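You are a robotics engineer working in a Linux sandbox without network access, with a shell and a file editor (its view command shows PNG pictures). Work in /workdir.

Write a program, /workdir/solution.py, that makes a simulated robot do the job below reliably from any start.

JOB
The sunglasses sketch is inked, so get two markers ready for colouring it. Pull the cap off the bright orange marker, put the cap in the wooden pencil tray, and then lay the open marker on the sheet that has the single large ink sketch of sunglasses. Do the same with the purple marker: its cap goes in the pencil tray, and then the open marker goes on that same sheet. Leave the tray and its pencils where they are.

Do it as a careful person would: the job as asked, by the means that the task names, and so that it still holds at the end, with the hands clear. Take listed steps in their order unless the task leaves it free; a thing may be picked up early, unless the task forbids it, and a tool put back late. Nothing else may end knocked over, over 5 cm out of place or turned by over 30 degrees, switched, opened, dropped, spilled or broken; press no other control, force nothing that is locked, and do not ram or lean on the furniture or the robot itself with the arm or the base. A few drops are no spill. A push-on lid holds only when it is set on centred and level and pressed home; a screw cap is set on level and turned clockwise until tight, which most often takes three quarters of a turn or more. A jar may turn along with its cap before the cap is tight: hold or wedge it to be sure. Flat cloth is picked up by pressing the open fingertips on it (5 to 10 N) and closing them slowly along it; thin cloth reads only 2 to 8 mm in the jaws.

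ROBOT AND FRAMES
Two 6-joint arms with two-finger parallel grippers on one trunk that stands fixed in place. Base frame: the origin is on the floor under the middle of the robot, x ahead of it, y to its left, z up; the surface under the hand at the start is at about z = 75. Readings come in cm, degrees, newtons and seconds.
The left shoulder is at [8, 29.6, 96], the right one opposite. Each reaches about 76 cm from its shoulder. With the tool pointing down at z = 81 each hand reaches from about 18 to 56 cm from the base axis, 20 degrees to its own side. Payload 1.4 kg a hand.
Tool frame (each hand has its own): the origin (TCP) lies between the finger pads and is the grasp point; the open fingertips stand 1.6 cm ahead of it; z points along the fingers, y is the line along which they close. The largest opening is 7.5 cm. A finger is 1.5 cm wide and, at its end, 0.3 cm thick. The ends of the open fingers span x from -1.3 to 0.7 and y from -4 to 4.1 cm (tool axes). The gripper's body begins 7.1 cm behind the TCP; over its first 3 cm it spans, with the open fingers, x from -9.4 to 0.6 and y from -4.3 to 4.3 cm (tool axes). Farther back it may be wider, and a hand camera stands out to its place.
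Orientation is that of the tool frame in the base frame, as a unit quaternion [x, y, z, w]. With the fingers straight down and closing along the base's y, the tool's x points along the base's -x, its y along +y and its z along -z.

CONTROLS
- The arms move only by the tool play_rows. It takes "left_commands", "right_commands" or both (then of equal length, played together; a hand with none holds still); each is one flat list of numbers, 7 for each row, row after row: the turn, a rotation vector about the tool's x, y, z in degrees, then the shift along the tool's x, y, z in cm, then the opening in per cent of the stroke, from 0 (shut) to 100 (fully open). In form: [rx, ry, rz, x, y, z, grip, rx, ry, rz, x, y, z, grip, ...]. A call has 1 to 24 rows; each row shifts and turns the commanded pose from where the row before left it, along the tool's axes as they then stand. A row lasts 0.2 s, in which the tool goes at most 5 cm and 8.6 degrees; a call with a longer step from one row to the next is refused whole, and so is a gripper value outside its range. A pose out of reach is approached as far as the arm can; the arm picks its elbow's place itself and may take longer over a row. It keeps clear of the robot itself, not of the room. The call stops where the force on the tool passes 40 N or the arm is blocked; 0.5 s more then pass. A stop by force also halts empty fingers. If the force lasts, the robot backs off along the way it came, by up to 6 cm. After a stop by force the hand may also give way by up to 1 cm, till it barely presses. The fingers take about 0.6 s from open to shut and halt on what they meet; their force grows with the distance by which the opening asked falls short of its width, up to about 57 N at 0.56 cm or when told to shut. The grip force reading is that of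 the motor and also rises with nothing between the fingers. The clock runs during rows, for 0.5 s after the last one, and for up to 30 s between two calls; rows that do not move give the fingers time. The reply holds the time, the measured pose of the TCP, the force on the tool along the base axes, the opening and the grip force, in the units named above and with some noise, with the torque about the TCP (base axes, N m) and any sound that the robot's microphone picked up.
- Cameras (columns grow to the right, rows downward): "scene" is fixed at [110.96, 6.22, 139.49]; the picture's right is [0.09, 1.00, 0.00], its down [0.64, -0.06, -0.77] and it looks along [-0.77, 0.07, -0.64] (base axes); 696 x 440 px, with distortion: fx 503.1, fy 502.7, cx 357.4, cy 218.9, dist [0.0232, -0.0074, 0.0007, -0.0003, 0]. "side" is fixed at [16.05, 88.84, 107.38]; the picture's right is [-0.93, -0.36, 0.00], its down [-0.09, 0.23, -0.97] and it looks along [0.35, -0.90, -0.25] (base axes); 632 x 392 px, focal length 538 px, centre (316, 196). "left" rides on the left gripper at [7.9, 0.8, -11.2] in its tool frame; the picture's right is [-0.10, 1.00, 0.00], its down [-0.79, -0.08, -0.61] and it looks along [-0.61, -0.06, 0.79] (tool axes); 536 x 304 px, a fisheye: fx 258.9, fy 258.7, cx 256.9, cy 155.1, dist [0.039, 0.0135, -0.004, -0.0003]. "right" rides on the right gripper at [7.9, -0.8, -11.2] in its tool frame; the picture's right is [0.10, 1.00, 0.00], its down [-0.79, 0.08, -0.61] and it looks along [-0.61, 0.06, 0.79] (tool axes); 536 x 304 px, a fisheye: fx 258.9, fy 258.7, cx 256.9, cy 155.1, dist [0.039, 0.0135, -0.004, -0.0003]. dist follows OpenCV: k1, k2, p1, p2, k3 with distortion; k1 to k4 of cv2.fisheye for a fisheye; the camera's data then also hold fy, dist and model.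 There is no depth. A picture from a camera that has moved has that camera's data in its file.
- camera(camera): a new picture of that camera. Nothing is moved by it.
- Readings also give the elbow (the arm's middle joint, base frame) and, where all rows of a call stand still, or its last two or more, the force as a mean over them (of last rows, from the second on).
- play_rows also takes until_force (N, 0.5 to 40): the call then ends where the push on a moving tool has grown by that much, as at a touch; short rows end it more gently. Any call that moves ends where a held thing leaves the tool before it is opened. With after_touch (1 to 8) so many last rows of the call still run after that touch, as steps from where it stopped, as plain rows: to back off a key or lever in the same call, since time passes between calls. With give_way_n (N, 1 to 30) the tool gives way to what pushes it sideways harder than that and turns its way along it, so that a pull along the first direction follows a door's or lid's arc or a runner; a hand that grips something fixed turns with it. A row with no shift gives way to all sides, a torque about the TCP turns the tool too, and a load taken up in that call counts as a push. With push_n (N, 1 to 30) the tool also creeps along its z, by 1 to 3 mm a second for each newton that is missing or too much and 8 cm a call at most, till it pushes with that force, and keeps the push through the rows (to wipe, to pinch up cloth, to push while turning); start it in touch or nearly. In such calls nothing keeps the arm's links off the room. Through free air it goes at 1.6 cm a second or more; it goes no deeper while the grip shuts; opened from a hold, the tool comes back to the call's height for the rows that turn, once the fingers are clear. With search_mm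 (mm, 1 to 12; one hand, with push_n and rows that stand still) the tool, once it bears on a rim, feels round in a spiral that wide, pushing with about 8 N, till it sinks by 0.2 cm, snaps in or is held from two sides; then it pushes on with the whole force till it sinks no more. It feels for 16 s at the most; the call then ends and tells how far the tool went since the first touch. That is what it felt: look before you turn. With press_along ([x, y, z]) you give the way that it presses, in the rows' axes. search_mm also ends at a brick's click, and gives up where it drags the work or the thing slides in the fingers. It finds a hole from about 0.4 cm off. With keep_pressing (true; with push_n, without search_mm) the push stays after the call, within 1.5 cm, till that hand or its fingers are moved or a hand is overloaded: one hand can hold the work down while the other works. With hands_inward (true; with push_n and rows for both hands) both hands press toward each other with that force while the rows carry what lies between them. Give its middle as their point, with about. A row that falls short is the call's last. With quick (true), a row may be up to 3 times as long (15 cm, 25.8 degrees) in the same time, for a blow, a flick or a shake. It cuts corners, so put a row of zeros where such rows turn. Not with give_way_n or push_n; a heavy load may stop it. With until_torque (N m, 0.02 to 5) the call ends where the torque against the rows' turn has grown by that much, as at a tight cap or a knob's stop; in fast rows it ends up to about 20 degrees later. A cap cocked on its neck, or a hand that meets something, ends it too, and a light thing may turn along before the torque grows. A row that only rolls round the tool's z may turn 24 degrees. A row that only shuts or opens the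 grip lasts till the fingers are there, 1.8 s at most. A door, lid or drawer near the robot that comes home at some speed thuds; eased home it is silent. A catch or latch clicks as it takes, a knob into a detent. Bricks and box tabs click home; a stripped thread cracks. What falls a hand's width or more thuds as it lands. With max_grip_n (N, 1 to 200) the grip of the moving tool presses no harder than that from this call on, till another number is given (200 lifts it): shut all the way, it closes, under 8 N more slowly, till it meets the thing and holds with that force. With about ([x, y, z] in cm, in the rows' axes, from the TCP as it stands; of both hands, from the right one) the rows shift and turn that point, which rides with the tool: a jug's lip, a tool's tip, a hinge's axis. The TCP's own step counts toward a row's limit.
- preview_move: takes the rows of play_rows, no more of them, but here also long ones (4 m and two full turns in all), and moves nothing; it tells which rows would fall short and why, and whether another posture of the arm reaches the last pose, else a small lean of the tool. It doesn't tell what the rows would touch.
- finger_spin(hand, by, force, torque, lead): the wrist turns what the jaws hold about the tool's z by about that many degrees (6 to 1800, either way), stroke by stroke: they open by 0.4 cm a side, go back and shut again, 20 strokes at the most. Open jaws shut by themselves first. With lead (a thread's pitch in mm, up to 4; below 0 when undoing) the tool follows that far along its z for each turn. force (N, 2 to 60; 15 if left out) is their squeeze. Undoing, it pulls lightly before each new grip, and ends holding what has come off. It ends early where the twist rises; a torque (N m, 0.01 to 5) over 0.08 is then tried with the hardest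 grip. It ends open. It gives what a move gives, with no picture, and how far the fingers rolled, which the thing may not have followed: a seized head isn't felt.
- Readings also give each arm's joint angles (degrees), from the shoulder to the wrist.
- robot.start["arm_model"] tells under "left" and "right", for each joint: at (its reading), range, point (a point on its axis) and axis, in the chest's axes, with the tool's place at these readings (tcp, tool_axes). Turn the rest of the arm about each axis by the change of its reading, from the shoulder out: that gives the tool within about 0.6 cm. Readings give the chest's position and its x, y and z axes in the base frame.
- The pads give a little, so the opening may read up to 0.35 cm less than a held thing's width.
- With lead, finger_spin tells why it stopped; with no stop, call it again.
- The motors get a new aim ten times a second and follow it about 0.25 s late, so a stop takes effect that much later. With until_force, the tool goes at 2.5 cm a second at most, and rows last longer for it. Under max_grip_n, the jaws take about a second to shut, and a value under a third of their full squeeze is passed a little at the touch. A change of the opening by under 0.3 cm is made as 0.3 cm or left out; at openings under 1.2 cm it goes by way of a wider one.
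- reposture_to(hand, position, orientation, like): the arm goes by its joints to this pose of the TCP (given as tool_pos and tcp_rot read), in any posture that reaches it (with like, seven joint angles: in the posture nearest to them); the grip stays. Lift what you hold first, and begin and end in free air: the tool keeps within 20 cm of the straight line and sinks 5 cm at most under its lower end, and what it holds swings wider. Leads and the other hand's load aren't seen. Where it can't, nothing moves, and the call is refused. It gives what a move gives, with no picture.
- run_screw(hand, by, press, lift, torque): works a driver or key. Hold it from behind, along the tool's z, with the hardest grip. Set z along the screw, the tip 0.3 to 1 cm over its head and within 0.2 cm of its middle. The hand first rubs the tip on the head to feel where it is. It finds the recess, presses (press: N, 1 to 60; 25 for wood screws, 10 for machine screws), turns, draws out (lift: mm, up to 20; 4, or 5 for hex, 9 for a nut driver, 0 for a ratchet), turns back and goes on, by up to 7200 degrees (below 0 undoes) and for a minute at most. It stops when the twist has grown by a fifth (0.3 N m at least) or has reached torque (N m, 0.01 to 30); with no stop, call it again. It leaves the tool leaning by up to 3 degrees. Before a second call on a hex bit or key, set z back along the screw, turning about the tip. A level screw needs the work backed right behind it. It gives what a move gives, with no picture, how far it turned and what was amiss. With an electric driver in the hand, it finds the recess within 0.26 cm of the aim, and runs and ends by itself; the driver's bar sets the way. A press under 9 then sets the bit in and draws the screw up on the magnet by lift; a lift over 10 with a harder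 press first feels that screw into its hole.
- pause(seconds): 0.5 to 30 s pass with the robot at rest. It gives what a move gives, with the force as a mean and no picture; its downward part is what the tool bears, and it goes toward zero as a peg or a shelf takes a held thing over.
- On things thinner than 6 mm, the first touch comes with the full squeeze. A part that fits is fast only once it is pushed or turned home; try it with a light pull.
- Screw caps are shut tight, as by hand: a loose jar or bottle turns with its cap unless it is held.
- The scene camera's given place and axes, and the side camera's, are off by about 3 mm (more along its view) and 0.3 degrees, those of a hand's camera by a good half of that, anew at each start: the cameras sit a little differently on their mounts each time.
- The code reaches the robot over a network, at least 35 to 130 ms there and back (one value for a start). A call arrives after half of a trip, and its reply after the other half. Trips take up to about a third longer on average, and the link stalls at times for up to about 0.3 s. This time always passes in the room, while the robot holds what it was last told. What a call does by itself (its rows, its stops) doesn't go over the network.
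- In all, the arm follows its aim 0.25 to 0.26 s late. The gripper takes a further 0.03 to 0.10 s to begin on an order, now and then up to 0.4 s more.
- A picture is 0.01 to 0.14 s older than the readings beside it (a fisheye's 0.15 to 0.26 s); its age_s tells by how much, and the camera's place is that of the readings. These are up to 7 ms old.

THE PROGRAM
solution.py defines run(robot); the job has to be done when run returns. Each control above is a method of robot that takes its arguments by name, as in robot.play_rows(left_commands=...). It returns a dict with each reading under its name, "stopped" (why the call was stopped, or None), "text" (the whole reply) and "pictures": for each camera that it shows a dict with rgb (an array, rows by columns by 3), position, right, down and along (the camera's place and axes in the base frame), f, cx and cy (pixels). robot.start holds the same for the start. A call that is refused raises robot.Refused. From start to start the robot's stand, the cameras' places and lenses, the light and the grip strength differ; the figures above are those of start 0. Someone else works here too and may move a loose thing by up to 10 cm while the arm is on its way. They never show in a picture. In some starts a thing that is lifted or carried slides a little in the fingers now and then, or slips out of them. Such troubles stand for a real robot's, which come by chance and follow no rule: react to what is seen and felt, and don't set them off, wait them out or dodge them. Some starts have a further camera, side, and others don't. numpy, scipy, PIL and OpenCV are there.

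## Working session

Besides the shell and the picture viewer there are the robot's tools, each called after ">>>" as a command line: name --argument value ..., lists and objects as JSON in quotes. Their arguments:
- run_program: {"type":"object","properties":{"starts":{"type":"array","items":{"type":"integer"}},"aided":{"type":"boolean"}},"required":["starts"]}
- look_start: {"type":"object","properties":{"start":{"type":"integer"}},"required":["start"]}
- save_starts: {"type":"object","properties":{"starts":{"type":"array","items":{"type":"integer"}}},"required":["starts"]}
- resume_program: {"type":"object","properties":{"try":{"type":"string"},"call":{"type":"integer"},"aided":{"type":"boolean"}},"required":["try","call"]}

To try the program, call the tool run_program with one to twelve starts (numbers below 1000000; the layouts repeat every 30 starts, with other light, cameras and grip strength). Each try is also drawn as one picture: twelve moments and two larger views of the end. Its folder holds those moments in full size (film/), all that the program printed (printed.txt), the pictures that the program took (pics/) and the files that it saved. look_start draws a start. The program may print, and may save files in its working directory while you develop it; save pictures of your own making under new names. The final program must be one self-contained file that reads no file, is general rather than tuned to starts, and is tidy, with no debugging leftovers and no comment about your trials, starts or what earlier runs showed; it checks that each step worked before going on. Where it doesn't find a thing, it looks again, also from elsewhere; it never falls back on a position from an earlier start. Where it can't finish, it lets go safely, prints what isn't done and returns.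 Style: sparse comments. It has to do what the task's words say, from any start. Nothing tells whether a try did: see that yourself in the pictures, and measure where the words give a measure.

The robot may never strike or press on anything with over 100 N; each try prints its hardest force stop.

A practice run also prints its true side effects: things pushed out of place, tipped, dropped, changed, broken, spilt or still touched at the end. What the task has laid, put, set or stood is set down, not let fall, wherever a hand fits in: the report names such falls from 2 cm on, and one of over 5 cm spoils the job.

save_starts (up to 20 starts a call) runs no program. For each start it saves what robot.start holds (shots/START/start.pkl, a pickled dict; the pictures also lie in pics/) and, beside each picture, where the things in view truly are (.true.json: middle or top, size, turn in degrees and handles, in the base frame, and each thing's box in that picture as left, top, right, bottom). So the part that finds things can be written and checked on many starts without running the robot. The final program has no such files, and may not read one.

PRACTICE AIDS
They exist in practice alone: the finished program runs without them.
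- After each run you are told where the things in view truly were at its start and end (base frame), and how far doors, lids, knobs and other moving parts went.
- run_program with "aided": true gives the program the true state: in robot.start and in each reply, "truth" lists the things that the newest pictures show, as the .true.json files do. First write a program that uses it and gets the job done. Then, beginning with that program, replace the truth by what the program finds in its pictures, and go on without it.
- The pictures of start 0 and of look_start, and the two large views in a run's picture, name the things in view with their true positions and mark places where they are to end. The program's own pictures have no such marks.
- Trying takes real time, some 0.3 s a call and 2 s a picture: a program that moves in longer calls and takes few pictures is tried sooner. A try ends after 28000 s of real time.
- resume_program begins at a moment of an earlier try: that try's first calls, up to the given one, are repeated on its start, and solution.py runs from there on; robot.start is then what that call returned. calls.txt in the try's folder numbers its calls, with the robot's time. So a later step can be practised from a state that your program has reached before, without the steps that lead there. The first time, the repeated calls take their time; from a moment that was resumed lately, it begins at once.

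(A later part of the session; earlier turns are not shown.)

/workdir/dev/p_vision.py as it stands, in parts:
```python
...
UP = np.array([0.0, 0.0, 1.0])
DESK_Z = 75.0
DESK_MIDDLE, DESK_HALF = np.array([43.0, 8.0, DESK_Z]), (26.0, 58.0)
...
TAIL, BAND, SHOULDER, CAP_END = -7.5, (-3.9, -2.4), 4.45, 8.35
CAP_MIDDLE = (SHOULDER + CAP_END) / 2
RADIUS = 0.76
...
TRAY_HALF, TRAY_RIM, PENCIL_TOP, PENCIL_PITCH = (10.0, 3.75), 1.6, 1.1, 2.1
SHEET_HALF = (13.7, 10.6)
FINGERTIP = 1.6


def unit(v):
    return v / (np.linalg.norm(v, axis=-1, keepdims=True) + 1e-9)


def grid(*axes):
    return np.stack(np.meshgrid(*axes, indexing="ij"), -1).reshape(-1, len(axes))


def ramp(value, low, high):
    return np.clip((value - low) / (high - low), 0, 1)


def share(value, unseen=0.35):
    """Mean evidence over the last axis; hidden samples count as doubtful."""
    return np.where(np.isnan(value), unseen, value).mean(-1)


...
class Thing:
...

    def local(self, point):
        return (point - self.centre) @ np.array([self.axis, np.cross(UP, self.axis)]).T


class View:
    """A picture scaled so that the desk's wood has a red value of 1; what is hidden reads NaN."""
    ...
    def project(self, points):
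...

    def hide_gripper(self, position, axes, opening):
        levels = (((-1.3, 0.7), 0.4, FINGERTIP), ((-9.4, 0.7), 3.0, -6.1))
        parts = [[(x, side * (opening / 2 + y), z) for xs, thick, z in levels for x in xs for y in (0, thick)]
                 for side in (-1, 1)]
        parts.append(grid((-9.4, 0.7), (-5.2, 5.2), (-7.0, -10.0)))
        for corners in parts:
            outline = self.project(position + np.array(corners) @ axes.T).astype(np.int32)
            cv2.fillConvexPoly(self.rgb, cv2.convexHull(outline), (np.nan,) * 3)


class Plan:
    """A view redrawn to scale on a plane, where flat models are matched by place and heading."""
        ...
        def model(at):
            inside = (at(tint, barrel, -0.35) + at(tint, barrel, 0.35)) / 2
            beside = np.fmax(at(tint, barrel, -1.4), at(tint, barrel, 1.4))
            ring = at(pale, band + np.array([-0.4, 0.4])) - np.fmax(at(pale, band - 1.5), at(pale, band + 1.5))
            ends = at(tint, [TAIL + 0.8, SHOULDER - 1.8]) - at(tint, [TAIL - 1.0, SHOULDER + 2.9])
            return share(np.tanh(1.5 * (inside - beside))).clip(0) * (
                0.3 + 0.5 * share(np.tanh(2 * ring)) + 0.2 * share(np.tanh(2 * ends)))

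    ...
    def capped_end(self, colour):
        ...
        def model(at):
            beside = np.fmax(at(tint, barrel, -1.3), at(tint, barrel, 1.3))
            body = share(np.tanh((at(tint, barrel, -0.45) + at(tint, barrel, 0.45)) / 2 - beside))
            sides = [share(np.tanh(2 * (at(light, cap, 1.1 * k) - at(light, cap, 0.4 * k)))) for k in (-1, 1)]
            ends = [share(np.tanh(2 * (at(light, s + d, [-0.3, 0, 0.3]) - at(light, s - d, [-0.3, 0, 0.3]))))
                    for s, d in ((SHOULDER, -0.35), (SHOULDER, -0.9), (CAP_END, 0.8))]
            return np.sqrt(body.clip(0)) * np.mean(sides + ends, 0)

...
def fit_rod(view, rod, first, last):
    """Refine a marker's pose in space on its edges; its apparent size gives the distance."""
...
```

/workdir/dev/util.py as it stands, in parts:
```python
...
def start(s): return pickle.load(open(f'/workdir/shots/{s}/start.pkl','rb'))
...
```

```bash
cd /workdir && cat > dev/p_motion.py <<'E'


class Setback(Exception):
    """A step did not work; the job takes stock and goes on from what it finds."""


def frame(angles):
    """Tool axes for a heading, a lean to the left and a lean forward; zeros point the fingers down."""
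    return Rotation.from_euler("ZXY", np.multiply(angles, (1, 1, -1)), degrees=True).as_matrix() @ DOWN


def angles_of(axes):
    return Rotation.from_matrix(axes @ DOWN).as_euler("ZXY", degrees=True) * (1, 1, -1)


def wrap(angle):
    return (angle + 180) % 360 - 180


def at_height(pose, z):
    return np.r_[pose[:2], z, pose[3:]]


class Hand:
    """One arm's latest readings and what it holds. A pose is x, y, z and the angles of frame()."""

    def __init__(self, side, start):
        self.side, self.sign = side, 1 if side == "left" else -1
        self.model = start["arm_model"][side]
        self.opening = 100
        self.load = None
        self.grasp = None
        self.read(start)

    def read(self, reply):
        self.position = np.array(reply[f"{self.side}_tool_pos"], float)
        self.axes = Rotation.from_quat(reply[f"{self.side}_tcp_rot"]).as_matrix()
        self.pose = np.r_[self.position, angles_of(self.axes)]
        self.width = reply[f"{self.side}_width"]
        self.joints = np.array(reply[f"{self.side}_joint angles"], float)

    def hold(self, name, thing):
        """Note where the load sits in the tool's axes; the closing fingers have centred it."""
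        centred = self.axes * (1, 0, 1)
        self.load, self.grasp = name, Thing((thing.centre - self.position) @ centred, unit(thing.axis @ centred))

    def held(self):
        return Thing(self.position + self.axes @ self.grasp.centre, self.axes @ self.grasp.axis)

    def pose_for(self, centre, heading, lean=0):
        """The pose that holds the load level with its middle at centre."""
        angles = heading, lean, np.degrees(np.arctan(-self.grasp.axis[2] / self.grasp.axis[0]))
        return np.r_[centre - frame(angles) @ self.grasp.centre, angles]

    def bearing(self, point):
        x, y = point[:2] - self.model["point"][0][:2]
        return np.degrees(np.arctan2(y, x))

    def headings(self, thing):
        """The tool headings along a thing that the wrist can turn to, the handier one first."""
        bearing = self.bearing(thing.centre)
        both = sorted((thing.heading, wrap(thing.heading + 180)), key=lambda h: abs(h - bearing / 2))
        return [h for h in both if abs(h - bearing) < 108]

    def kinematics(self, joints):
        """Tool position, tool axes and the position's Jacobian, in the chest's axes."""
        turn, shift, points, axes = np.eye(3), np.zeros(3), [], []
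        for point, axis, angle in zip(self.model["point"], self.model["axis"], joints - self.model["at"]):
            points.append(turn @ point + shift)
            axes.append(turn @ axis)
            turn = turn @ Rotation.from_rotvec(angle * np.array(axis), degrees=True).as_matrix()
            shift = points[-1] - turn @ point
        position = turn @ self.model["tcp"] + shift
        return position, turn @ np.transpose(self.model["tool_axes"]), np.cross(axes, position - points)


class Rig:
    """Moves both hands. Every move is planned from the measured pose, so sag never adds up."""

    def __init__(self, robot):
        self.robot = robot
        self.left, self.right = self.hands = [Hand(side, robot.start) for side in ("left", "right")]
        self.sounds = ""

    @staticmethod
    def commands(paths):
        def rows(hand, path):
            for (p0, a0), (p1, a1) in zip(path, path[1:]):
                yield from (*Rotation.from_matrix(a0.T @ a1).as_rotvec(degrees=True), *(p1 - p0) @ a0, hand.opening)

        return {f"{hand.side}_commands": [float(v) for v in rows(hand, path)] for hand, path in paths.items()}

    @staticmethod
    def path(poses):
        return [(pose[:3], frame(pose[3:])) for pose in poses]

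    def play(self, paths):
        try:
            reply = self.robot.play_rows(**self.commands(paths))
        except self.robot.Refused as refusal:
            raise Setback(f"a move was refused: {refusal}") from refusal
        self.sounds += str(reply.get("heard", ""))
        trouble = reply["stopped"]
        for hand in self.hands:
            hand.read(reply)
            if hand.load and hand.width < 0.8:
                trouble, hand.load = f"the {hand.load} slipped out of the fingers", None
        if trouble:
            raise Setback(trouble)

    def reaches(self, hand, *poses):
        stops = [hand.pose, *poses]
        way = np.vstack([hand.pose] + [np.linspace(a, b, 7)[1:] for a, b in zip(stops, poses)])
        try:
            return "short" not in self.robot.preview_move(**self.commands({hand: self.path(way)}))["text"]
        except self.robot.Refused:
            return False

    def move(self, goals, step=3.0):
        changes = [goal - hand.pose for hand, goal in goals.items()]
        count = int(max(max(np.linalg.norm(c[:3]) / step, np.abs(c[3:]).sum() / 8) for c in changes)) + 1
        paths = {hand: self.path([*np.linspace(hand.pose, goal, count + 1), goal]) for hand, goal in goals.items()}
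        for first in range(0, count + 1, 24):
            self.play({hand: path[first:first + 25] for hand, path in paths.items()})

    def settle(self, hand, goal, step=3.0, within=0.2):
        for _ in range(4):
            if np.linalg.norm((goal - hand.pose) * (1, 1, 1, 0.05, 0.05, 0.05)) < within:
                return
            self.move({hand: goal}, step)
            if np.linalg.norm(goal[:3] - hand.position) > 4:
                raise Setback(f"the {hand.side} hand fell short")

    def grip(self, hand, opening):
        if hand.opening != opening:
            hand.opening, hand.load = opening, None
            self.play({hand: self.path([hand.pose] * 2)})

    def rise(self, hand, z):
        if hand.position[2] < z - 1:
            self.settle(hand, at_height(hand.pose, z), step=1.5, within=1.0)

    def lower(self, hand, goal, feel=0.0):
        """Ease down to the goal, or up to feel below it; a stall is a touch. Tells whether it touched."""
        self.move({hand: at_height(goal, goal[2] + 0.7)}, step=0.8)
        floor, heights, sent = goal[2] - feel, [hand.position[2]], 0.0
        while heights[-1] > floor + 0.12:
            drop = np.clip(heights[-1] - floor, 0.2, 0.35)
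            self.move({hand: at_height((goal + hand.pose) / 2, heights[-1] - drop)})
            heights.append(hand.position[2])
            sent += drop
            if len(heights) > 2 and heights[-3] - heights[-1] < 0.18:
                self.move({hand: at_height(hand.pose, 2 * heights[-1] + sent - heights[0])})
                return True
        return False

    def look(self, camera):
        view = View(self.robot.camera(camera=camera)["pictures"][camera])
        for hand in self.hands:
            if camera in (hand.side, "scene"):
                view.hide_gripper(hand.position, hand.axes, hand.width)
        return view

    def pull_apart(self, direction):
        """Bend both soft arms so that they pull with a growing force along one line, till the hands part."""
        joints = {hand: hand.joints for hand in self.hands}
        apart = (self.right.position - self.left.position) @ direction

        def bent(hand, force):
            torques = hand.kinematics(joints[hand])[2] @ (-hand.sign * force * direction) / 100
            return hand.kinematics(joints[hand] + np.degrees(torques / JOINT_STIFFNESS))[:2]

        forces = [0, *np.arange(4, 32, 1.5)]
        for pair in zip(forces, forces[1:]):
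            self.play({hand: [bent(hand, force) for force in np.linspace(*pair, 3)] for hand in self.hands})
            if (self.right.position - self.left.position) @ direction > apart + (5 if "pop" in self.sounds else 9):
                return
        self.play({hand: [bent(hand, force) for force in forces[::-1]] for hand in self.hands})
        raise Setback("the cap did not come off")
E
cat > dev/p_job.py <<'E'


class Job:
    def __init__(self, robot):
        self.rig = Rig(robot)
        self.left, self.right = self.rig.hands
        self.seen = {}
        self.opened = set()
        self.placed = set()
        self.misses = 0
        self.desk_error = {hand: 0.15 for hand in self.rig.hands}

    def detect(self, name, view, near=None, reach=20.0):
        *colour, kind = name.split()
        height, _, threshold = KINDS[kind]
        origin, half = (DESK_MIDDLE, DESK_HALF) if near is None else (near, (reach, reach))
        plan = Plan(view, np.r_[origin[:2], DESK_Z + height], half)
        thing = getattr(plan, kind)(*colour)
        return thing if thing.score > threshold else None

    def detect_cap(self, name, view, near=None, reach=20.0):
        marker = name.replace("cap", "marker")
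        barrel = self.left.held() if self.left.load == marker else self.detect(marker, view, near, reach + 8)
        if barrel:
            view.hide([barrel.point(a, b) + c * UP for a, b, c in grid((-8.5, 8), (-1.2, 1.2), (-0.8, 0.8))])
        return self.detect(name, view, near, reach)

    def spot(self, name, view, near=None, reach=20.0):
        return (self.detect_cap if name.endswith("cap") else self.detect)(name, view, near, reach)

    def survey(self):
        """Look over the desk with the scene camera; returns what shows."""
        view, found = self.rig.look("scene"), {}
        for name in ("tray", "sheet", *(f"{c} marker" for c in COLOURS), *(f"{c} cap" for c in self.opened)):
            if name not in (self.left.load, self.right.load) and (thing := self.spot(name, view)):
                found[name] = thing
        self.seen.update(found)
        return found

    def sightings(self, name):
        """Places where a thing seems to be: by the scene camera, then with the arms aside, then by the hands'."""
        yield self.survey().get(name)
        self.park(*[hand for hand in self.rig.hands if not hand.load])
        yield self.survey().get(name)
        for x, y in LOOKOUTS:
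            for hand in self.rig.hands:
                pose = np.array([x, hand.sign * y, CARRY_Z if hand.load else 90, 0, 0, 0])
                if hand.load:
                    pose[5] = hand.pose[5]
                if self.rig.reaches(hand, pose):
                    self.travel(hand, pose)
                    yield self.spot(name, self.rig.look(hand.side), pose[:3] + (10, 0, 0), 24)
                    if not hand.load:
                        self.park(hand)

    def find(self, name):
        for thing in filter(None, self.sightings(name)):
            self.seen[name] = thing
            return thing
        raise Setback(f"the {name} is not to be found")

    def clearance(self, points, *ignored):
        return min([thing.gap(points, half_size(name)).min() for name, thing in self.seen.items()
                    if name not in (*ignored, self.left.load, self.right.load)], default=np.inf)

    def travel(self, hand, pose, within=1.0):
        self.rig.rise(hand, CARRY_Z)
        self.rig.settle(hand, pose, within=within)

    def park(self, *hands):
        goals = {hand: PARK * (1, hand.sign, 1, 1, 1, 1) for hand in hands}
        goals = {hand: goal for hand, goal in goals.items() if np.abs(goal - hand.pose).max() > 5}
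        for hand in goals:
            self.rig.rise(hand, CARRY_Z + 2)
            hand.opening = 100
        if goals:
            self.rig.move(goals)

    def make_room(self, hand, point):
        """Take the other hand away from a point that this one is going to."""
        other = self.right if hand is self.left else self.left
        if not other.load:
            self.park(other)
        elif other.sign * (other.position[1] - point[1]) < 17:
            self.travel(other, other.pose_for(np.array([38, point[1] + 20 * other.sign, CARRY_Z - 0.8]), 0))

    def grasps(self, hand, name, thing):
        """Poses with the fingertips on the desk on both sides of a thing; leaning ones reach farther."""
        for lean in (0, 15, 30, -15):
            for heading in hand.headings(thing):
                nib_ahead = abs(wrap(heading - thing.heading)) < 90
                point = thing.point(0 if name.endswith("cap") else -2 if nib_ahead else -1)
                angles = heading, 0, lean if abs(heading - hand.bearing(point)) < 90 else -lean
                axes = frame(angles)
                above = -min(axes[2] @ (x, 0, FINGERTIP) for x in (-1.3, 0.7)) - RADIUS
                yield np.r_[point + above * axes[:, 2] / axes[2, 2], angles]

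    def first_in_reach(self, hand, poses):
        for pose in poses:
            bearing = np.radians(hand.bearing(pose))
            margin = np.array([np.cos(bearing), np.sin(bearing), 0, 0, 0, 0]) * 1.5
            if self.rig.reaches(hand, at_height(pose + margin, CARRY_Z + 2), pose + margin, pose):
                return pose
        return None

    def home_in(self, hand, name, thing, pose):
        """Follow a thing with the hand's camera till the hand hovers over it; returns it and the grasp pose."""
        hand.opening, height = 100, 7
        for _ in range(7):
            over = np.r_[pose[:3] - frame(pose[3:]) @ (-0.5 * (height - 3), 0, height), pose[3:]]
            self.travel(hand, over, within=0.3 if height == 3 else 1.5)
            thing = self.spot(name, self.rig.look(hand.side), thing.centre, 20 if name.endswith("marker") else 8)
            if not thing:
                break
            self.seen[name] = thing
            aim = min(self.grasps(hand, name, thing), key=lambda p: np.abs(p - pose)[3:].sum())
            change = np.linalg.norm((aim - pose) * (1, 1, 0, 0.08, 0, 0))
            if height == 3 and change < 0.8:
                return thing, aim
            pose, height = (aim, 3) if change < 3 else (self.first_in_reach(hand, self.grasps(hand, name, thing)), 7)
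            if pose is None:
                break
        return None

    def close_on(self, hand, name, thing, pose):
        self.rig.grip(hand, (44, 34, 56)[self.misses % 3])
        under = {n for n in ("sheet", "tray") if n in self.seen and self.seen[n].gap(pose[:3], half_size(n)) < 2.5}
        if "sheet" in under:
            # Fingertips that press on the paper drag it along.
            self.rig.lower(hand, at_height(pose, pose[2] + self.desk_error[hand] + 0.3 - 0.1 * (self.misses % 3)))
        elif self.rig.lower(hand, pose, feel=0.8) and hand.position[2] < pose[2] + 0.5:
            self.desk_error[hand] = hand.position[2] - pose[2]
        if hand.position[2] < pose[2] + 0.9:
            self.rig.grip(hand, 0)
        if not 1.0 < hand.width < 1.9:
            self.misses += 1
            raise Setback(f"the fingers missed the {name}")
        hand.hold(name, Thing(thing.centre + self.desk_error[hand] * UP, thing.axis))
        self.rig.rise(hand, CARRY_Z)

    def take(self, hand, name):
        """Get a marker or a loose cap into the hand; the other hand fetches what lies beyond its reach."""
        other = self.right if hand is self.left else self.left
        for thing in filter(None, self.sightings(name)):
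            self.make_room(hand, thing.centre)
            picker, pose = hand, self.first_in_reach(hand, self.grasps(hand, name, thing))
            if pose is None and other.sign * thing.centre[1] > -5:
                self.park(hand)
                self.put_aside(other)
                picker, pose = other, self.first_in_reach(other, self.grasps(other, name, thing))
            if pose is not None and (aim := self.home_in(picker, name, thing, pose)):
                self.close_on(picker, name, *aim)
                if picker is other:
                    self.put_aside(other)
                    raise Setback(f"the {name} had to be brought within reach")
                return
        raise Setback(f"the {name} is not to be found within reach")

    def release(self, hand, pose):
        self.rig.lower(hand, pose)
        self.seen[hand.load] = hand.held()
        self.rig.grip(hand, 32)
        self.rig.rise(hand, CARRY_Z + 2)
        hand.opening = 100

    def put_aside(self, hand):
        """Set a hand's load down on a free patch of desk that both hands reach."""
        if hand.load:
            self.survey()
            length = np.linspace(-1, 1, 7)[:, None] * (half_size(hand.load)[0], 0, 0)
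            places = grid(range(32, 44, 2), range(-12, 14, 2), [DESK_Z + RADIUS + self.desk_error[hand] + 0.4])
            places = sorted(places, key=lambda p: 0.1 * np.hypot(p[0] - 35, p[1]) - min(self.clearance(p + length), 5))
            pose = self.first_in_reach(hand, (hand.pose_for(place, 0) for place in places[:12]))
            if pose is None:
                pose = hand.pose_for(np.r_[hand.held().centre[:2], places[0][2]], hand.pose[3])
            self.travel(hand, at_height(pose, CARRY_Z))
            self.release(hand, pose)

    def reach_for_cap(self, colour, ahead):
        """Lead the right fingers round the cap of the marker that the left hand holds out."""
        rod, toward = self.left.held(), frame((0, LEAN, 0))[:, 2]
        for gap, opening, within in ((9, 75, 2.5), (4.5, 75, 0.6), (2, 65, 0.4), (0, 55, 0.2), (0, 55, 0.3)):
            if gap < 4.5 and (gap or within > 0.2 or True):
                view = self.rig.look("right")
                plane = rod.axis, unit(np.cross(rod.axis, toward))
                rough = Plan(view, rod.point(CAP_MIDDLE), (10, 7), plane).capped_end(colour)
                rod = fit_rod(view, rough, 0, CAP_END)
                if rough.score < 0.3 or rod.score < 0.5:
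                    return None
            across = unit(np.cross(toward, -ahead * rod.axis))
            angles = angles_of(np.c_[np.cross(across, toward), across, toward])
            # The fingers are wider toward the front, where they must stay off the barrel.
            point = rod.point(CAP_MIDDLE + (0 if ahead > 0 else 0.8)) - (CAP_DEPTH + 0.15 * ahead + gap) * toward
            self.right.opening = opening
            self.rig.settle(self.right, np.r_[point, angles], step=3 if gap > 2 else 1, within=within)
        return rod

    def uncap(self, colour):
        ahead = -np.sign(self.left.grasp.axis[0])
        self.park(self.right)
        self.travel(self.left, self.left.pose_for(MEETING - (2.5 * ahead, 0, 0), 0, -LEAN), within=0.5)
        self.rig.sounds = ""
        try:
            rod = self.reach_for_cap(colour, ahead)
            if not rod:
                raise Setback(f"the {colour} cap does not show where it should be")
            self.rig.grip(self.right, 0)
            if not 1.0 < self.right.width < 1.9:
                raise Setback(f"the fingers missed the {colour} cap")
            self.right.hold(f"{colour} cap", Thing(rod.point(CAP_MIDDLE), rod.axis))
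            self.rig.pull_apart(unit(self.left.held().axis + self.right.held().axis))
            self.opened.add(colour)
        except Setback:
            if "pop" in self.rig.sounds:
                self.opened.add(colour)
            elif self.right.load and not self.left.load:
                cap = self.right.held()
                self.right.hold(f"{colour} marker", Thing(cap.point(-CAP_MIDDLE), cap.axis))
            else:
                self.rig.grip(self.right, 55)
            raise
        finally:
            self.part_hands()

    def part_hands(self):
        back = (0, -7, 0) if self.right.load else -7 * self.right.axes[:, 2]
        self.rig.move({self.right: self.right.pose + (*back, 0, 0, 0)})
        self.rig.move({hand: hand.pose_for(np.array([38, 11 * hand.sign, CARRY_Z - 0.8]), 0) if hand.load
                       else np.array([36, 14 * hand.sign, CARRY_Z + 5, 0, 0, 0]) for hand in self.rig.hands})

    def inspect(self, hand, name, near):
        """Whether a cap lies in the tray or a marker on the sheet, as the hand's camera shows it from above."""
        holder = "tray" if name.endswith("cap") else "sheet"
        poses = [np.array([x, near[1], 86, 0, 0, 0]) for x in np.clip(near[0] - np.array([6, 10, 15]), 28, None)]
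        pose = self.first_in_reach(hand, poses)
        if pose is not None:
            self.travel(hand, pose, within=2.5)
        for camera in (hand.side, "scene"):
            view = self.rig.look(camera)
            place, thing = self.spot(holder, view, near, 26), self.spot(name, view, near, 18)
            if place and thing and lies_in(name, thing, holder, place):
                return True
        return False

    def stow(self, name):
        tray = self.find("tray")
        for _ in range(4):
            self.make_room(self.right, tray.centre)
            grooves = [tray.point(a, b * PENCIL_PITCH / 2) for a in (3, -3, 5.5, -5.5) for b in (1, -1)]
            grooves.sort(key=lambda p: abs(tray.local(p)[0]) + 0.1 * p[0] - 2 * min(self.clearance(p, "tray"), 4))
            pose = self.first_in_reach(self.right, (
                at_height(self.right.pose_for(groove, heading, lean), TRAY_RELEASE_Z)
                for lean in (0, 20, -20) for groove in grooves for heading in self.right.headings(tray)))
            if pose is None:
                raise Setback("the tray is out of reach")
            self.travel(self.right, at_height(pose, CARRY_Z), within=0.5)
            again = self.survey().get("tray", tray)
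            close = self.spot("tray", self.rig.look("right"), tray.centre, 18)
            if close and np.linalg.norm(again.centre - tray.centre) < 1.5:
                close.axis *= np.sign(close.axis @ tray.axis)
                error = tray.local(pose[:3])[1] - close.local(pose[:3])[1]
                if abs(error) < 3:
                    pose[:3] += error * np.cross(UP, tray.axis)
                    pose[3] += wrap(close.heading - tray.heading)
                    self.rig.settle(self.right, at_height(pose, CARRY_Z - 0.5), within=0.4)
                    self.release(self.right, pose)
                    return self.inspect(self.right, name, tray.centre)
            tray = self.find("tray")
        raise Setback("the tray does not show under the hand")

    def lay(self, name):
        self.park(self.right)
        sheet = self.find("sheet")
        for _ in range(4):
            length = np.linspace(-7.5, 7.5, 7)[:, None] * sheet.axis
            places = [sheet.point(a, b) for a in (0, -3, 3) for b in (3, -3, 0, 6, -6)]
            places.sort(key=lambda p: np.linalg.norm(np.abs(sheet.local(p)) - (0, 3)) - 0.1 * p[1]
                        - 3 * min(self.clearance(p + length, "sheet"), 4))
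            lift = (RADIUS + self.desk_error[self.left] + SHEET_GAP) * UP
            pose = self.first_in_reach(self.left, (
                self.left.pose_for(place + lift, heading, lean)
                for lean in (0, 20, -20) for place in places for heading in self.left.headings(sheet)))
            if pose is None:
                raise Setback("the sheet is out of reach")
            self.travel(self.left, at_height(pose, CARRY_Z), within=0.6)
            again = self.spot("sheet", self.rig.look("left"), sheet.centre, 26)
            if not again or np.linalg.norm(again.centre - sheet.centre) > 3:
                again = self.find("sheet")
            if np.linalg.norm(again.centre - sheet.centre) < 3 and np.abs(pose - self.left.pose)[:2].max() < 2:
                self.release(self.left, pose)
                return self.inspect(self.left, name, sheet.centre)
            sheet = again
        raise Setback("the sheet does not show under the hand")

    def advance(self, colour):
        marker, cap = f"{colour} marker", f"{colour} cap"
        if self.right.load == marker:
            self.park(self.left)
            self.put_aside(self.right)
        if colour not in self.opened:
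            if self.left.load != marker:
                self.take(self.left, marker)
            self.uncap(colour)
        for hand, name, put in ((self.right, cap, self.stow), (self.left, marker, self.lay)):
            if name not in self.placed:
                if hand.load != name:
                    self.take(hand, name)
                if not put(name):
                    raise Setback(f"the {name} is not where it was put")
                self.placed.add(name)

    def work(self):
        for colour in COLOURS:
            for _ in range(ATTEMPTS):
                try:
                    self.advance(colour)
                    break
                except Setback as setback:
                    print(f"Setback: {setback}.")
                    for hand in self.rig.hands:
                        if not hand.load and hand.opening == 0:
                            self.rig.grip(hand, 44)
        for hand in self.rig.hands:
            self.put_aside(hand)
        self.park(*self.rig.hands)
        print(self.placed)


def half_size(name):
    return KINDS[name.split()[-1]][1]


def lies_in(name, thing, holder, place):
    ends = np.array([thing.point(k * (half_size(name)[0] - 1)) for k in (-1, 1)])
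    return place.gap(ends, half_size(holder)).max() < 0


def run(robot):
    Job(robot).work()
E
python - <<'E'
s=open('/workdir/dev/p_vision.py').read()
s=s.replace('''FINGERTIP = 1.6
''','''FINGERTIP = 1.6

# Height of the plane on which a kind of thing is matched, its half size, and the least score that counts.
KINDS = {"marker": (RADIUS, (8.0, RADIUS), 0.55), "cap": (RADIUS, (2.0, RADIUS), 0.5),
         "tray": (1.5, TRAY_HALF, 0.33), "sheet": (0.0, SHEET_HALF, 0.48)}

DOWN = np.diag([-1.0, 1.0, -1.0])
JOINT_STIFFNESS = np.array([80, 80, 80, 80, 10, 10, 10])
PARK = np.array([30.0, 36.0, 92.0, 0.0, 0.0, 0.0])
LOOKOUTS = ((28, 8), (32, 28), (42, 12))
MEETING = np.array([42.0, 0.0, 80.4])
LEAN = 50
CARRY_Z = 80.8
CAP_DEPTH = 0.7
TRAY_RELEASE_Z = 78.0
SHEET_GAP = 0.55
COLOURS = ("orange", "purple")
ATTEMPTS = 8
''')
s=s.replace('''    def local(self, point):
        return (point - self.centre) @ np.array([self.axis, np.cross(UP, self.axis)]).T
''','''    def local(self, points):
        return (points - self.centre) @ np.array([self.axis, np.cross(UP, self.axis)]).T

    def gap(self, points, half):
        """How far points lie outside the thing's outline; negative inside."""
        return (np.abs(self.local(points)) - half).max(-1)
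''')
s=s.replace('''    def hide_gripper(self''','''    def hide(self, corners):
        outline = self.project(np.array(corners)).clip(-9999, 9999).astype(np.int32)
        cv2.fillConvexPoly(self.rgb, cv2.convexHull(outline), (np.nan,) * 3)

    def hide_gripper(self''')
s=s.replace('''            outline = self.project(position + np.array(corners) @ axes.T).astype(np.int32)
            cv2.fillConvexPoly(self.rgb, cv2.convexHull(outline), (np.nan,) * 3)
''','''            self.hide(position + np.array(corners) @ axes.T)
''')
open('/workdir/dev/p_vision.py','w').write(s)
E
cat > dev/spy.py <<'E'


# ---- development wrapper ----
import pickle, sys, traceback, time
np.set_printoptions(precision=2, suppress=True, linewidth=200)
class Spy:
    def __init__(s, robot):
        s.robot = robot; s.start = robot.start; s.Refused = robot.Refused; s.n = 0; s.T = {}; s.r = robot.start
        s.f = open('trace.txt', 'w'); s.hook = None; s.up(robot.start)
    def up(s, r):
        for t in r.get('truth', []):
            if 'centre' in t: s.T[t['name']] = t
    def log(s, *a): print(*a, file=s.f, flush=True)
    def __getattr__(s, a):
        def f(**k):
            who = '>'.join(x.name for x in traceback.extract_stack()[:-1] if hasattr(Job, x.name) or hasattr(Rig, x.name)).replace('work>advance>', '').replace('>move>play', '')
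            if s.hook: k = s.hook(s, a, k, who) or k
            r = getattr(s.robot, a)(**k); s.n += 1; s.up(r)
            if a == 'camera':
                c = k['camera']; pickle.dump({c: r['pictures'][c], 'r': {k: v for k, v in s.r.items() if k not in ('pictures', 'text')}, 'truth': list(s.T.values()), 'who': who}, open(f's{s.n:03d}_{c}.pkl', 'wb'))
                s.log(s.n, 'CAM', c, who)
            elif a == 'preview_move':
                s.log(s.n, 'PREVIEW', r['text'][:150])
            else:
                s.r = r
                s.log(s.n, r['time_s'], who, *[f"{h[0].upper()}{r[h+'_tool_pos']}{np.round(angles_of(Rotation.from_quat(r[h+'_tcp_rot']).as_matrix())).astype(int).tolist()} w{r[h+'_width']} F{np.round(r[h+'_ft_force']).astype(int).tolist()}" for h in ('left', 'right') if h + '_commands' in k],
                      *[f"{k}: {v}" for k, v in r.items() if v and (k in ('stopped', 'heard') or 'short' in k)],
                      *[(n[:2] + n[-3:], t['centre'], t.get('yaw'), t.get('tilt')) for n, t in s.T.items() if n[:5] in ('carro', 'grape')])
            return r
        return f
_run = run
def run(robot):
    spy = Spy(robot)
    def wrap_(o, n):
        g = getattr(o, n) if not isinstance(o, dict) else o[n]
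        def f(*a, **k):
            t = g(*a, **k); spy.log('     ', n, *[x for x in a if isinstance(x, str)], *((t.centre, round(float(t.heading), 1), round(float(t.axis[2]), 2), 'score', round(float(t.score), 2)) if isinstance(t, Thing) else (t,))); return t
        setattr(o, n, f) if not isinstance(o, dict) else o.update({n: f})
    for n in ('marker', 'cap', 'tray', 'sheet', 'capped_end', 'held_marker', 'is_open'):
        if hasattr(Plan, n): wrap_(Plan, n)
    for n in ('fit_rod', 'is_open'):
        if n in globals(): wrap_(globals(), n)
    Setback.__init__ = lambda e, m: (Exception.__init__(e, m), spy.log('SETBACK', m))[0]
    if 'inject' in globals(): spy.hook = inject
    _run(spy)
    print('calls', spy.n, 'time', spy.r['time_s'])
E
cat > dev/build.sh <<'E'
#!/bin/sh
cd /workdir; cat dev/p_vision.py dev/p_motion.py dev/p_job.py > dev/core.py; cat dev/core.py "$@" > solution.py; python -c "import ast;ast.parse(open('solution.py').read())" && wc -l dev/core.py
E
chmod +x dev/build.sh; dev/build.sh dev/spy.py; python -c "
import sys; sys.path.insert(0,'dev')
from core import *
from util import start
d=start(0); h=Hand('left',d); print(h.pose,h.kinematics(h.joints),h.model['point'][0], sys.version)"
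```

```text
834 dev/core.py
[ 3.67600000e+01  2.29300000e+01  9.61100000e+01 -1.14593354e-01
 -4.58363333e-01  4.58373112e-04] (array([36.78105879, 22.91920669,  0.10164273]), array([[-1.00000164e+00,  1.69771285e-03,  2.86680441e-04],
       [ 1.70115196e-03,  1.00000604e+00, -7.18481929e-03],
       [-2.80182032e-04, -7.18602140e-03, -1.00000481e+00]]), array([[-7.08079331e+00, -3.07810588e+01, -0.00000000e+00],
       [ 9.97080740e-02, -1.97360920e-02, -2.95716422e+01],
       [ 0.00000000e+00,  0.00000000e+00, -0.00000000e+00],
       [-2.43709642e+01,  4.82395832e+00, -2.09353396e+01],
       [-2.35806997e+01,  4.66753435e+00,  4.28534134e+00],
       [ 3.22918185e+00,  1.63056570e+01, -9.71603820e-01],
       [ 8.31482068e-04, -4.39919776e+00,  3.16075272e-02]])) [6.0, 30.0, -4.09] 3.13.15 (main, Aug  5 2026, 12:25:43) [GCC 15.3.0]
```

```bash
cd /workdir && sed -i 's/if gap < 4.5 and (gap or within > 0.2 or True):/if gap < 4.5:/' dev/p_job.py && dev/build.sh dev/spy.py
```

```text
834 dev/core.py
```

>>> run_program --starts '[10,11,12]'

```text
start 10: the program ran to its end; ended at 153 s after 150 calls; force stops 0; side effects: none; picture: runs/011_start10/film.png
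truly, at the start (base frame, cm): carrot orange marker middle [46.5, 6.0, 75.8], turned -90.0 degrees; pencil tray top [43.0, -18.0, 75.4], turned -90.0 degrees; sunglasses sketch middle [43.0, 25.0, 75.0], its own corners [[25.6, 28.2, 75.0], [35.5, 9.0, 75.0], [60.4, 21.8, 75.0], [50.5, 41.0, 75.0]], 100% lying open; grape purple marker middle [32.5, -3.0, 75.8], turned -90.0 degrees; red 2B pencil middle [42.9, -18.0, 75.7], turned 90.0 degrees; green HB pencil middle [43.1, -15.9, 75.7], turned 90.0 degrees; pencil tray middle [43.0, -18.0, 75.8], turned -90.0 degrees; white 2H pencil middle [42.7, -20.1, 75.7], turned 90.0 degrees; carrot orange marker cap middle [52.9, 6.0, 75.8], turned -90.0 degrees; grape purple marker cap middle [26.1, -3.0, 75.8], turned -90.0 degrees; black felt pen cap middle [63.6, -31.2, 75.7], turned -120.0 degrees; eraser middle [58.0, -46.0, 75.6], turned -20.0 degrees; ruler roller middle [75.5, -20.8, 75.9], turned to 0.1 degrees (shut 0.0, open 360.0)
truly, at the end (base frame, cm): carrot orange marker middle [41.0, 27.4, 75.8], turned -60.0 degrees; pencil tray top [43.0, -18.0, 75.4], turned -90.0 degrees; sunglasses sketch middle [43.0, 25.0, 75.0], its own corners [[25.6, 28.1, 75.0], [35.5, 9.0, 75.0], [60.4, 21.8, 75.0], [50.4, 41.0, 75.0]], 100% lying open; grape purple marker middle [43.7, 21.6, 75.8], turned -59.0 degrees; carrot orange marker cap middle [38.9, -17.0, 76.1], turned 0.0 degrees; white 2H pencil middle [42.7, -20.1, 75.7], turned 90.0 degrees; red 2B pencil middle [42.9, -18.3, 75.7], turned 89.0 degrees; pencil tray middle [43.0, -18.0, 75.8], turned -90.0 degrees; green HB pencil middle [43.1, -15.8, 75.7], turned 90.0 degrees; grape purple marker cap middle [46.1, -17.2, 76.1], turned -94.0 degrees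; eraser middle [58.0, -46.0, 75.6], turned -20.0 degrees; black felt pen cap middle [63.6, -31.2, 75.7], turned -120.0 degrees; caliper slide middle [57.7, -56.7, 75.3], slid to 0.0 (shut 0.0, open 15.0); blank sheet middle [63.4, 48.2, 75.0], its own corners [[60.4, 65.6, 75.0], [45.8, 49.7, 75.0], [66.3, 30.8, 75.0], [81.0, 46.7, 75.0]], 100% lying open; caliper middle [57.4, -63.4, 75.2], turned -90.0 degrees
truly, parts that move: ruler roller turns from 0 (shut) to 360 (open) degrees: 0.1 at the start, 0.1 to 0.1 on the way, 0.1 at the end; caliper slide slides from 0 (shut) to 150 (open) mm: 0 at the start, 0 to 0 on the way, 0 at the end
{'purple cap', 'orange cap', 'orange marker', 'purple marker'}
calls 150 time 153.4

start 11: the program ran to its end; ended at 143 s after 141 calls; force stops 0; side effects: none; picture: runs/011_start11/film.png
truly, at the start (base frame, cm): carrot orange marker middle [46.5, 11.0, 75.8], turned -90.0 degrees; pencil tray top [43.0, -13.0, 75.4], turned -90.0 degrees; sunglasses sketch middle [43.0, 30.0, 75.0], its own corners [[25.6, 33.2, 75.0], [35.5, 14.0, 75.0], [60.4, 26.8, 75.0], [50.5, 46.0, 75.0]], 100% lying open; grape purple marker middle [32.5, 2.0, 75.8], turned -90.0 degrees; white 2H pencil middle [42.7, -15.1, 75.7], turned 90.0 degrees; red 2B pencil middle [42.9, -13.0, 75.7], turned 90.0 degrees; pencil tray middle [43.0, -13.0, 75.8], turned -90.0 degrees; green HB pencil middle [43.1, -10.9, 75.7], turned 90.0 degrees; grape purple marker cap middle [26.1, 2.0, 75.8], turned -90.0 degrees; carrot orange marker cap middle [52.9, 11.0, 75.8], turned -90.0 degrees; black felt pen cap middle [63.6, -26.2, 75.7], turned -120.0 degrees; eraser middle [58.0, -41.0, 75.6], turned -20.0 degrees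; ruler roller middle [75.5, -15.8, 75.9], turned to 0.1 degrees (shut 0.0, open 360.0); rolling ruler middle [77.3, -14.8, 76.0], turned -61.0 degrees
truly, at the end (base frame, cm): carrot orange marker middle [41.2, 33.3, 75.8], turned -62.0 degrees; pencil tray top [43.9, -15.3, 75.4], turned -78.0 degrees; sunglasses sketch middle [43.0, 30.0, 75.0], its own corners [[25.6, 33.2, 75.0], [35.6, 14.0, 75.0], [60.4, 26.8, 75.0], [50.5, 46.0, 75.0]], 100% lying open; grape purple marker middle [43.7, 27.3, 75.8], turned -62.0 degrees; carrot orange marker cap middle [40.3, -15.0, 76.1], turned -69.0 degrees; white 2H pencil middle [44.0, -17.4, 75.7], turned 102.0 degrees; pencil tray middle [43.9, -15.3, 75.8], turned -78.0 degrees; red 2B pencil middle [43.7, -15.3, 75.7], turned 102.0 degrees; grape purple marker cap middle [45.7, -13.6, 76.1], turned -169.0 degrees; green HB pencil middle [43.4, -13.0, 75.7], turned 101.0 degrees; eraser middle [58.0, -41.0, 75.6], turned -20.0 degrees; caliper slide middle [57.7, -51.7, 75.3], slid to 0.0 (shut 0.0, open 15.0); black felt pen cap middle [63.6, -26.2, 75.7], turned -120.0 degrees; caliper middle [57.4, -58.4, 75.2], turned -90.0 degrees; blank sheet middle [63.4, 53.2, 75.0], its own corners [[60.4, 70.6, 75.0], [45.8, 54.7, 75.0], [66.3, 35.8, 75.0], [81.0, 51.7, 75.0]], 100% lying open
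truly, parts that move: ruler roller turns from 0 (shut) to 360 (open) degrees: 0.1 at the start, 0.1 to 0.1 on the way, 0.1 at the end; caliper slide slides from 0 (shut) to 150 (open) mm: 0 at the start, 0 to 0 on the way, 0 at the end
{'purple cap', 'purple marker', 'orange marker', 'orange cap'}
calls 141 time 143.2

start 12: the program ran to its end; ended at 143 s after 141 calls; force stops 0; side effects: none; picture: runs/011_start12/film.png
truly, at the start (base frame, cm): carrot orange marker middle [46.5, 16.0, 75.8], turned -90.0 degrees; pencil tray top [43.0, -8.0, 75.4], turned -90.0 degrees; sunglasses sketch middle [43.0, 35.0, 75.0], its own corners [[25.6, 38.2, 75.0], [35.5, 19.0, 75.0], [60.4, 31.8, 75.0], [50.5, 51.0, 75.0]], 100% lying open; grape purple marker middle [32.5, 7.0, 75.8], turned -90.0 degrees; white 2H pencil middle [42.7, -10.1, 75.7], turned 90.0 degrees; red 2B pencil middle [42.9, -8.0, 75.7], turned 90.0 degrees; pencil tray middle [43.0, -8.0, 75.8], turned -90.0 degrees; green HB pencil middle [43.1, -5.9, 75.7], turned 90.0 degrees; grape purple marker cap middle [26.1, 7.0, 75.8], turned -90.0 degrees; carrot orange marker cap middle [52.9, 16.0, 75.8], turned -90.0 degrees; black felt pen cap middle [63.6, -21.2, 75.7], turned -120.0 degrees; eraser middle [58.0, -36.0, 75.6], turned -20.0 degrees
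truly, at the end (base frame, cm): carrot orange marker middle [42.1, 37.1, 75.8], turned -61.0 degrees; pencil tray top [43.0, -8.0, 75.4], turned -90.0 degrees; sunglasses sketch middle [43.0, 35.0, 75.0], its own corners [[25.6, 38.1, 75.0], [35.5, 19.0, 75.0], [60.3, 31.8, 75.0], [50.4, 51.0, 75.0]], 100% lying open; grape purple marker middle [45.0, 31.6, 75.8], turned -61.0 degrees; eraser middle [58.0, -36.0, 75.6], turned -20.0 degrees; carrot orange marker cap middle [40.3, -9.0, 76.1], turned 88.0 degrees; white 2H pencil middle [42.7, -10.2, 75.7], turned 91.0 degrees; caliper slide middle [57.7, -46.6, 75.3], slid to 0.0 (shut 0.0, open 15.0); pencil tray middle [43.0, -8.0, 75.8], turned -90.0 degrees; red 2B pencil middle [42.9, -8.0, 75.7], turned 90.0 degrees; caliper middle [57.4, -53.4, 75.2], turned -90.0 degrees; green HB pencil middle [43.1, -5.9, 75.7], turned 90.0 degrees; grape purple marker cap middle [47.0, -6.9, 76.1], turned 92.0 degrees; black felt pen cap middle [63.6, -21.2, 75.7], turned -120.0 degrees; blank sheet middle [63.4, 58.2, 75.0], its own corners [[60.4, 75.6, 75.0], [45.8, 59.7, 75.0], [66.3, 40.8, 75.0], [81.0, 56.7, 75.0]], 100% lying open
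truly, parts that move: caliper slide slides from 0 (shut) to 150 (open) mm: 0 at the start, 0 to 0 on the way, 0 at the end; ruler roller turns from 0 (shut) to 360 (open) degrees: 0.1 at the start, 0.1 to 0.1 on the way, 0.1 at the end
{'purple cap', 'orange cap', 'purple marker', 'orange marker'}
calls 141 time 143.2
```

```bash
cd /workdir && cut -c1-190 runs/011_start11/trace.txt | head -112
```

```text
1 CAM scene take>sightings>survey>look
      tray [ 42.73 -12.7   76.5 ] 0.0 0.0 score 0.77
      sheet [42.74 30.23 75.  ] 27.1 0.0 score 0.95
      marker orange [45.65 11.2  75.76] -0.6 0.0 score 0.95
      marker purple [31.75  2.4  75.76] 180.0 0.0 score 0.96
2 2.9 take>make_room>park R[30.07, -36.06, 91.99][0, 0, 0] w7.5 F[3, -1, 1]
3 PREVIEW every row is in reach
4 5.1 take>home_in>travel>settle L[41.69, 11.42, 84.01][0, 0, 0] w7.5 F[-4, 2, 0]
5 CAM left take>home_in>look
      marker orange [46.25  9.55 75.76] -0.6 0.0 score 0.98
6 6.4 take>home_in>travel>settle L[44.3, 9.55, 79.66][-1, 0, 0] w7.5 F[-6, 3, 2]
7 CAM left take>home_in>look
      marker orange [46.35  9.9  75.76] 0.0 0.0 score 0.98
8 7.9 take>close_on>grip>play L[44.39, 9.41, 79.5][-1, 0, 0] w3.32 F[1, 0, 1]
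9 9.3 take>close_on>lower L[44.31, 9.69, 77.68][0, 0, 0] w3.32 F[0, 1, 1]
10 10.3 take>close_on>lower L[44.15, 9.8, 77.15][0, 0, 0] w3.32 F[-4, 0, 1]
11 11.2 take>close_on>lower L[44.2, 9.87, 76.8][0, 0, 0] w3.3 F[3, -2, 2]
12 12.2 take>close_on>lower L[44.2, 9.88, 76.76][0, 0, 0] w3.3 F[0, -1, 3]
13 13.1 take>close_on>lower L[44.23, 9.88, 76.71][0, 0, 0] w3.3 F[4, -1, 5]
14 14.1 take>close_on>lower L[44.22, 9.89, 76.74][0, 0, 0] w3.32 F[1, -1, 3]
15 15.1 take>close_on>grip>play L[44.36, 9.59, 76.72][0, -1, 0] w1.46 F[2, -1, 3]
16 16.4 take>close_on>rise>settle L[43.9, 9.86, 79.26][0, 0, -1] w1.46 F[0, -1, -1]
17 17.6 take>close_on>rise>settle L[44.26, 9.68, 80.75][0, -1, 0] w1.45 F[0, 0, -2]
18 19.7 uncap>travel>settle L[38.14, 0.79, 81.07][0, -49, 1] w1.45 F[2, 0, -2]
19 20.7 uncap>travel>settle L[37.62, 0.67, 80.97][-1, -50, 1] w1.45 F[4, -2, -1]
20 23.9 uncap>reach_for_cap>settle R[45.8, -7.6, 87.2][1, 49, 1] w5.59 F[-3, -1, 2]
21 25.1 uncap>reach_for_cap>settle R[45.94, -4.01, 84.09][1, 50, 0] w5.59 F[1, -1, 0]
22 CAM right uncap>reach_for_cap>look
      capped_end orange [40.01 -0.02 80.39] -2.1 -0.03 score 0.54
      fit_rod [40.42  0.71 79.58] 3.8 -0.07 score 0.85
23 26.9 uncap>reach_for_cap>settle R[46.6, -1.01, 81.05][-1, 50, -1] w4.9 F[-5, -2, 1]
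24 CAM right uncap>reach_for_cap>look
      capped_end orange [40.87  0.97 79.82] 1.3 -0.12 score 0.71
      fit_rod [40.77  1.41 79.15] 1.6 -0.05 score 0.87
25 28.4 uncap>reach_for_cap>settle R[47.29, 0.95, 79.54][-1, 50, -1] w4.1 F[-4, -2, 1]
26 29.4 uncap>reach_for_cap>settle R[47.43, 0.96, 79.53][-2, 50, -1] w4.1 F[-2, -1, 2]
27 30.3 uncap>reach_for_cap>settle R[47.31, 1.02, 79.27][-2, 50, -1] w4.1 F[0, 0, 2]
28 31.3 uncap>reach_for_cap>settle R[47.17, 0.92, 79.24][-2, 50, -2] w4.1 F[0, -1, 2]
29 CAM right uncap>reach_for_cap>look
      capped_end orange [41.27  1.62 79.36] -0.4 -0.09 score 0.8
      fit_rod [41.07  2.03 78.84] -1.0 -0.03 score 0.8
30 32.3 uncap>reach_for_cap>settle R[47.18, 1.12, 79.13][-3, 50, -3] w4.1 F[-7, -3, 2]
31 33.3 uncap>reach_for_cap>settle R[47.54, 1.28, 79.21][-3, 50, -2] w4.1 F[-6, -2, 2]
32 34.2 uncap>grip>play R[47.58, 1.27, 79.14][-2, 50, -2] w1.29 F[-3, -1, 2]
33 35.2 uncap>pull_apart>play L[37.39, 0.61, 80.92][0, -50, 0] w1.45 F[7, -1, -1] R[47.77, 1.06, 79.04][-2, 50, -1] w1.28 F[-14, -4, 2]
34 36.2 uncap>pull_apart>play L[37.25, 0.63, 80.89][0, -50, 0] w1.45 F[7, 0, -1] R[47.76, 1.07, 79.05][-2, 50, -1] w1.28 F[-10, -3, 1]
35 37.1 uncap>pull_apart>play L[37.11, 0.66, 80.88][0, -50, -1] w1.45 F[5, 2, -1] R[47.78, 1.06, 79.01][-2, 50, -1] w1.28 F[-9, -3, 1]
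36 38.2 uncap>pull_apart>play L[37.06, 0.63, 80.91][1, -50, -1] w1.45 F[5, 1, -1] R[47.82, 1.05, 79.0][-2, 50, -1] w1.28 F[-9, -2, 2]
37 39.2 uncap>pull_apart>play L[37.0, 0.63, 80.96][1, -50, -1] w1.45 F[9, 0, -1] R[47.86, 1.03, 79.03][-2, 50, -1] w1.28 F[-3, 0, -1]
38 40.2 uncap>pull_apart>play L[31.37, 0.61, 80.95][10, -49, -20] w1.45 F[2, 1, 0] R[53.88, 0.14, 80.43][7, 49, 18] w1.28 F[10, 3, -3] heard: pop
39 41.6 uncap>part_hands R[54.25, -6.73, 80.18][7, 49, 19] w1.28 F[6, 2, -3]
40 44.3 uncap>part_hands L[35.31, 11.2, 80.28][0, -1, -2] w1.45 F[0, 0, -2] R[38.1, -11.24, 80.92][1, 1, 0] w1.26 F[4, 2, 0]
41 CAM scene stow>find>sightings>survey>look
      tray [ 42.58 -12.7   76.5 ] 0.6 0.0 score 0.57
      sheet [42.69 30.31 75.  ] 27.1 0.0 score 0.92
      marker purple [37.2   2.9  75.76] 0.0 0.0 score 0.38
42 PREVIEW every row is in reach
43 45.8 stow>travel>settle R[39.65, -11.33, 81.6][0, 1, 1] w1.26 F[-5, -2, 1]
44 46.7 stow>travel>settle R[39.46, -11.81, 80.61][0, 0, 0] w1.26 F[-2, 0, 0]
45 CAM scene stow>survey>look
      tray [ 42.59 -12.7   76.5 ] 0.6 0.0 score 0.54
      sheet [42.69 30.31 75.  ] 27.1 0.0 score 0.92
      marker purple [37.2   2.9  75.76] 0.0 0.0 score 0.38
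46 CAM right stow>look
      tray [ 43.44 -13.    76.5 ] 0.6 0.0 score 0.43
47 48.4 stow>settle R[39.67, -12.08, 80.49][1, 0, 0] w1.26 F[-5, -1, 0]
48 49.8 stow>release>lower R[40.06, -11.88, 78.71][1, 0, 1] w1.26 F[0, 1, 1]
49 50.7 stow>release>lower R[39.79, -11.99, 78.4][1, 0, 1] w1.26 F[-3, -1, 1]
50 51.7 stow>release>lower R[39.79, -12.01, 78.08][1, 0, 1] w1.26 F[-2, 0, 2]
51 52.6 stow>release>grip>play R[39.78, -12.0, 78.08][1, 0, 1] w2.36 F[0, 0, 2]
52 54.2 stow>release>rise>settle R[39.36, -12.24, 81.74][1, -1, -1] w2.36 F[-2, 1, -3]
53 55.2 stow>release>rise>settle R[39.85, -11.98, 82.87][1, 0, 1] w2.36 F[3, 2, -1]
54 PREVIEW every row is in reach
55 56.4 stow>inspect>travel>settle R[37.13, -12.88, 86.15][0, 0, 1] w7.43 F[4, 0, 0]
56 CAM right stow>inspect>look
      tray [ 43.09 -13.06  76.5 ] 0.0 0.0 score 0.75
      cap orange [ 38.81 -11.97  75.76] 6.2 0.0 score 0.79
57 59.2 lay>park R[29.7, -35.81, 92.24][-1, 0, 0] w7.43 F[2, 0, 0]
58 CAM scene lay>find>sightings>survey>look
      tray [ 42.7  -12.76  76.5 ] 0.0 0.0 score 0.78
      sheet [42.69 30.31 75.  ] 27.1 0.0 score 0.92
      marker purple [37.2   2.9  75.76] 0.0 0.0 score 0.38
      cap orange [ 38.45 -11.85  75.76] 0.6 0.0 score 0.92
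59 PREVIEW every row is in reach
60 62.1 lay>travel>settle L[40.17, 31.71, 81.5][27, -1, 1] w1.45 F[0, -1, 2]
61 63.0 lay>travel>settle L[39.52, 31.96, 80.84][27, 0, 0] w1.45 F[-3, -1, 1]
62 CAM left lay>look
      sheet [45.76 29.84 75.  ] 22.8 0.0 score 0.62
63 CAM scene lay>find>sightings>survey>look
      tray [ 42.7  -12.76  76.5 ] 0.0 0.0 score 0.78
      sheet [42.79 30.02 75.  ] 28.4 0.0 score 0.81
      marker purple [31.8   2.75 75.76] -177.8 0.0 score 0.96
      cap orange [ 38.6  -11.8   75.76] -1.2 0.0 score 0.92
64 65.2 lay>release>lower L[39.6, 32.18, 78.11][27, 0, 0] w1.45 F[0, -1, 1]
65 66.1 lay>release>lower L[39.58, 32.17, 77.78][27, 0, 0] w1.45 F[0, -1, 2]
66 67.1 lay>release>lower L[39.3, 32.12, 77.28][27, 0, -1] w1.45 F[-2, 0, 1]
67 68.1 lay>release>grip>play L[39.37, 32.11, 77.26][27, 0, -1] w2.45 F[-1, -1, 1]
68 69.6 lay>release>rise>settle L[39.01, 32.08, 81.97][27, 1, -2] w2.45 F[0, 0, -2]
69 PREVIEW every row is in reach
70 71.2 lay>inspect>travel>settle L[37.02, 30.58, 86.22][1, 0, 0] w7.5 F[2, 0, -2]
71 CAM left lay>inspect>look
      sheet [44.26 28.73 75.  ] 24.0 0.0 score 0.62
      marker orange [41.28 32.83 75.76] 27.8 0.0 score 1.0
72 CAM scene take>sightings>survey>look
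      tray [ 42.7  -12.76  76.5 ] 0.0 0.0 score 0.78
      sheet [42.76 30.28 75.  ] 27.1 0.0 score 0.82
      marker orange [40.89 33.5  75.76] 30.6 0.0 score 0.86
      marker purple [31.88  2.77 75.76] -177.8 0.0 score 0.96
      marker orange [40.89 33.5  75.76] 30.6 0.0 score 0.86
      cap orange [ 38.45 -11.85  75.76] 0.0 0.0 score 0.91
73 PREVIEW every row is in reach
74 74.8 take>home_in>travel>settle L[30.58, 2.6, 84.14][2, -1, 0] w7.5 F[-5, 6, 0]
```

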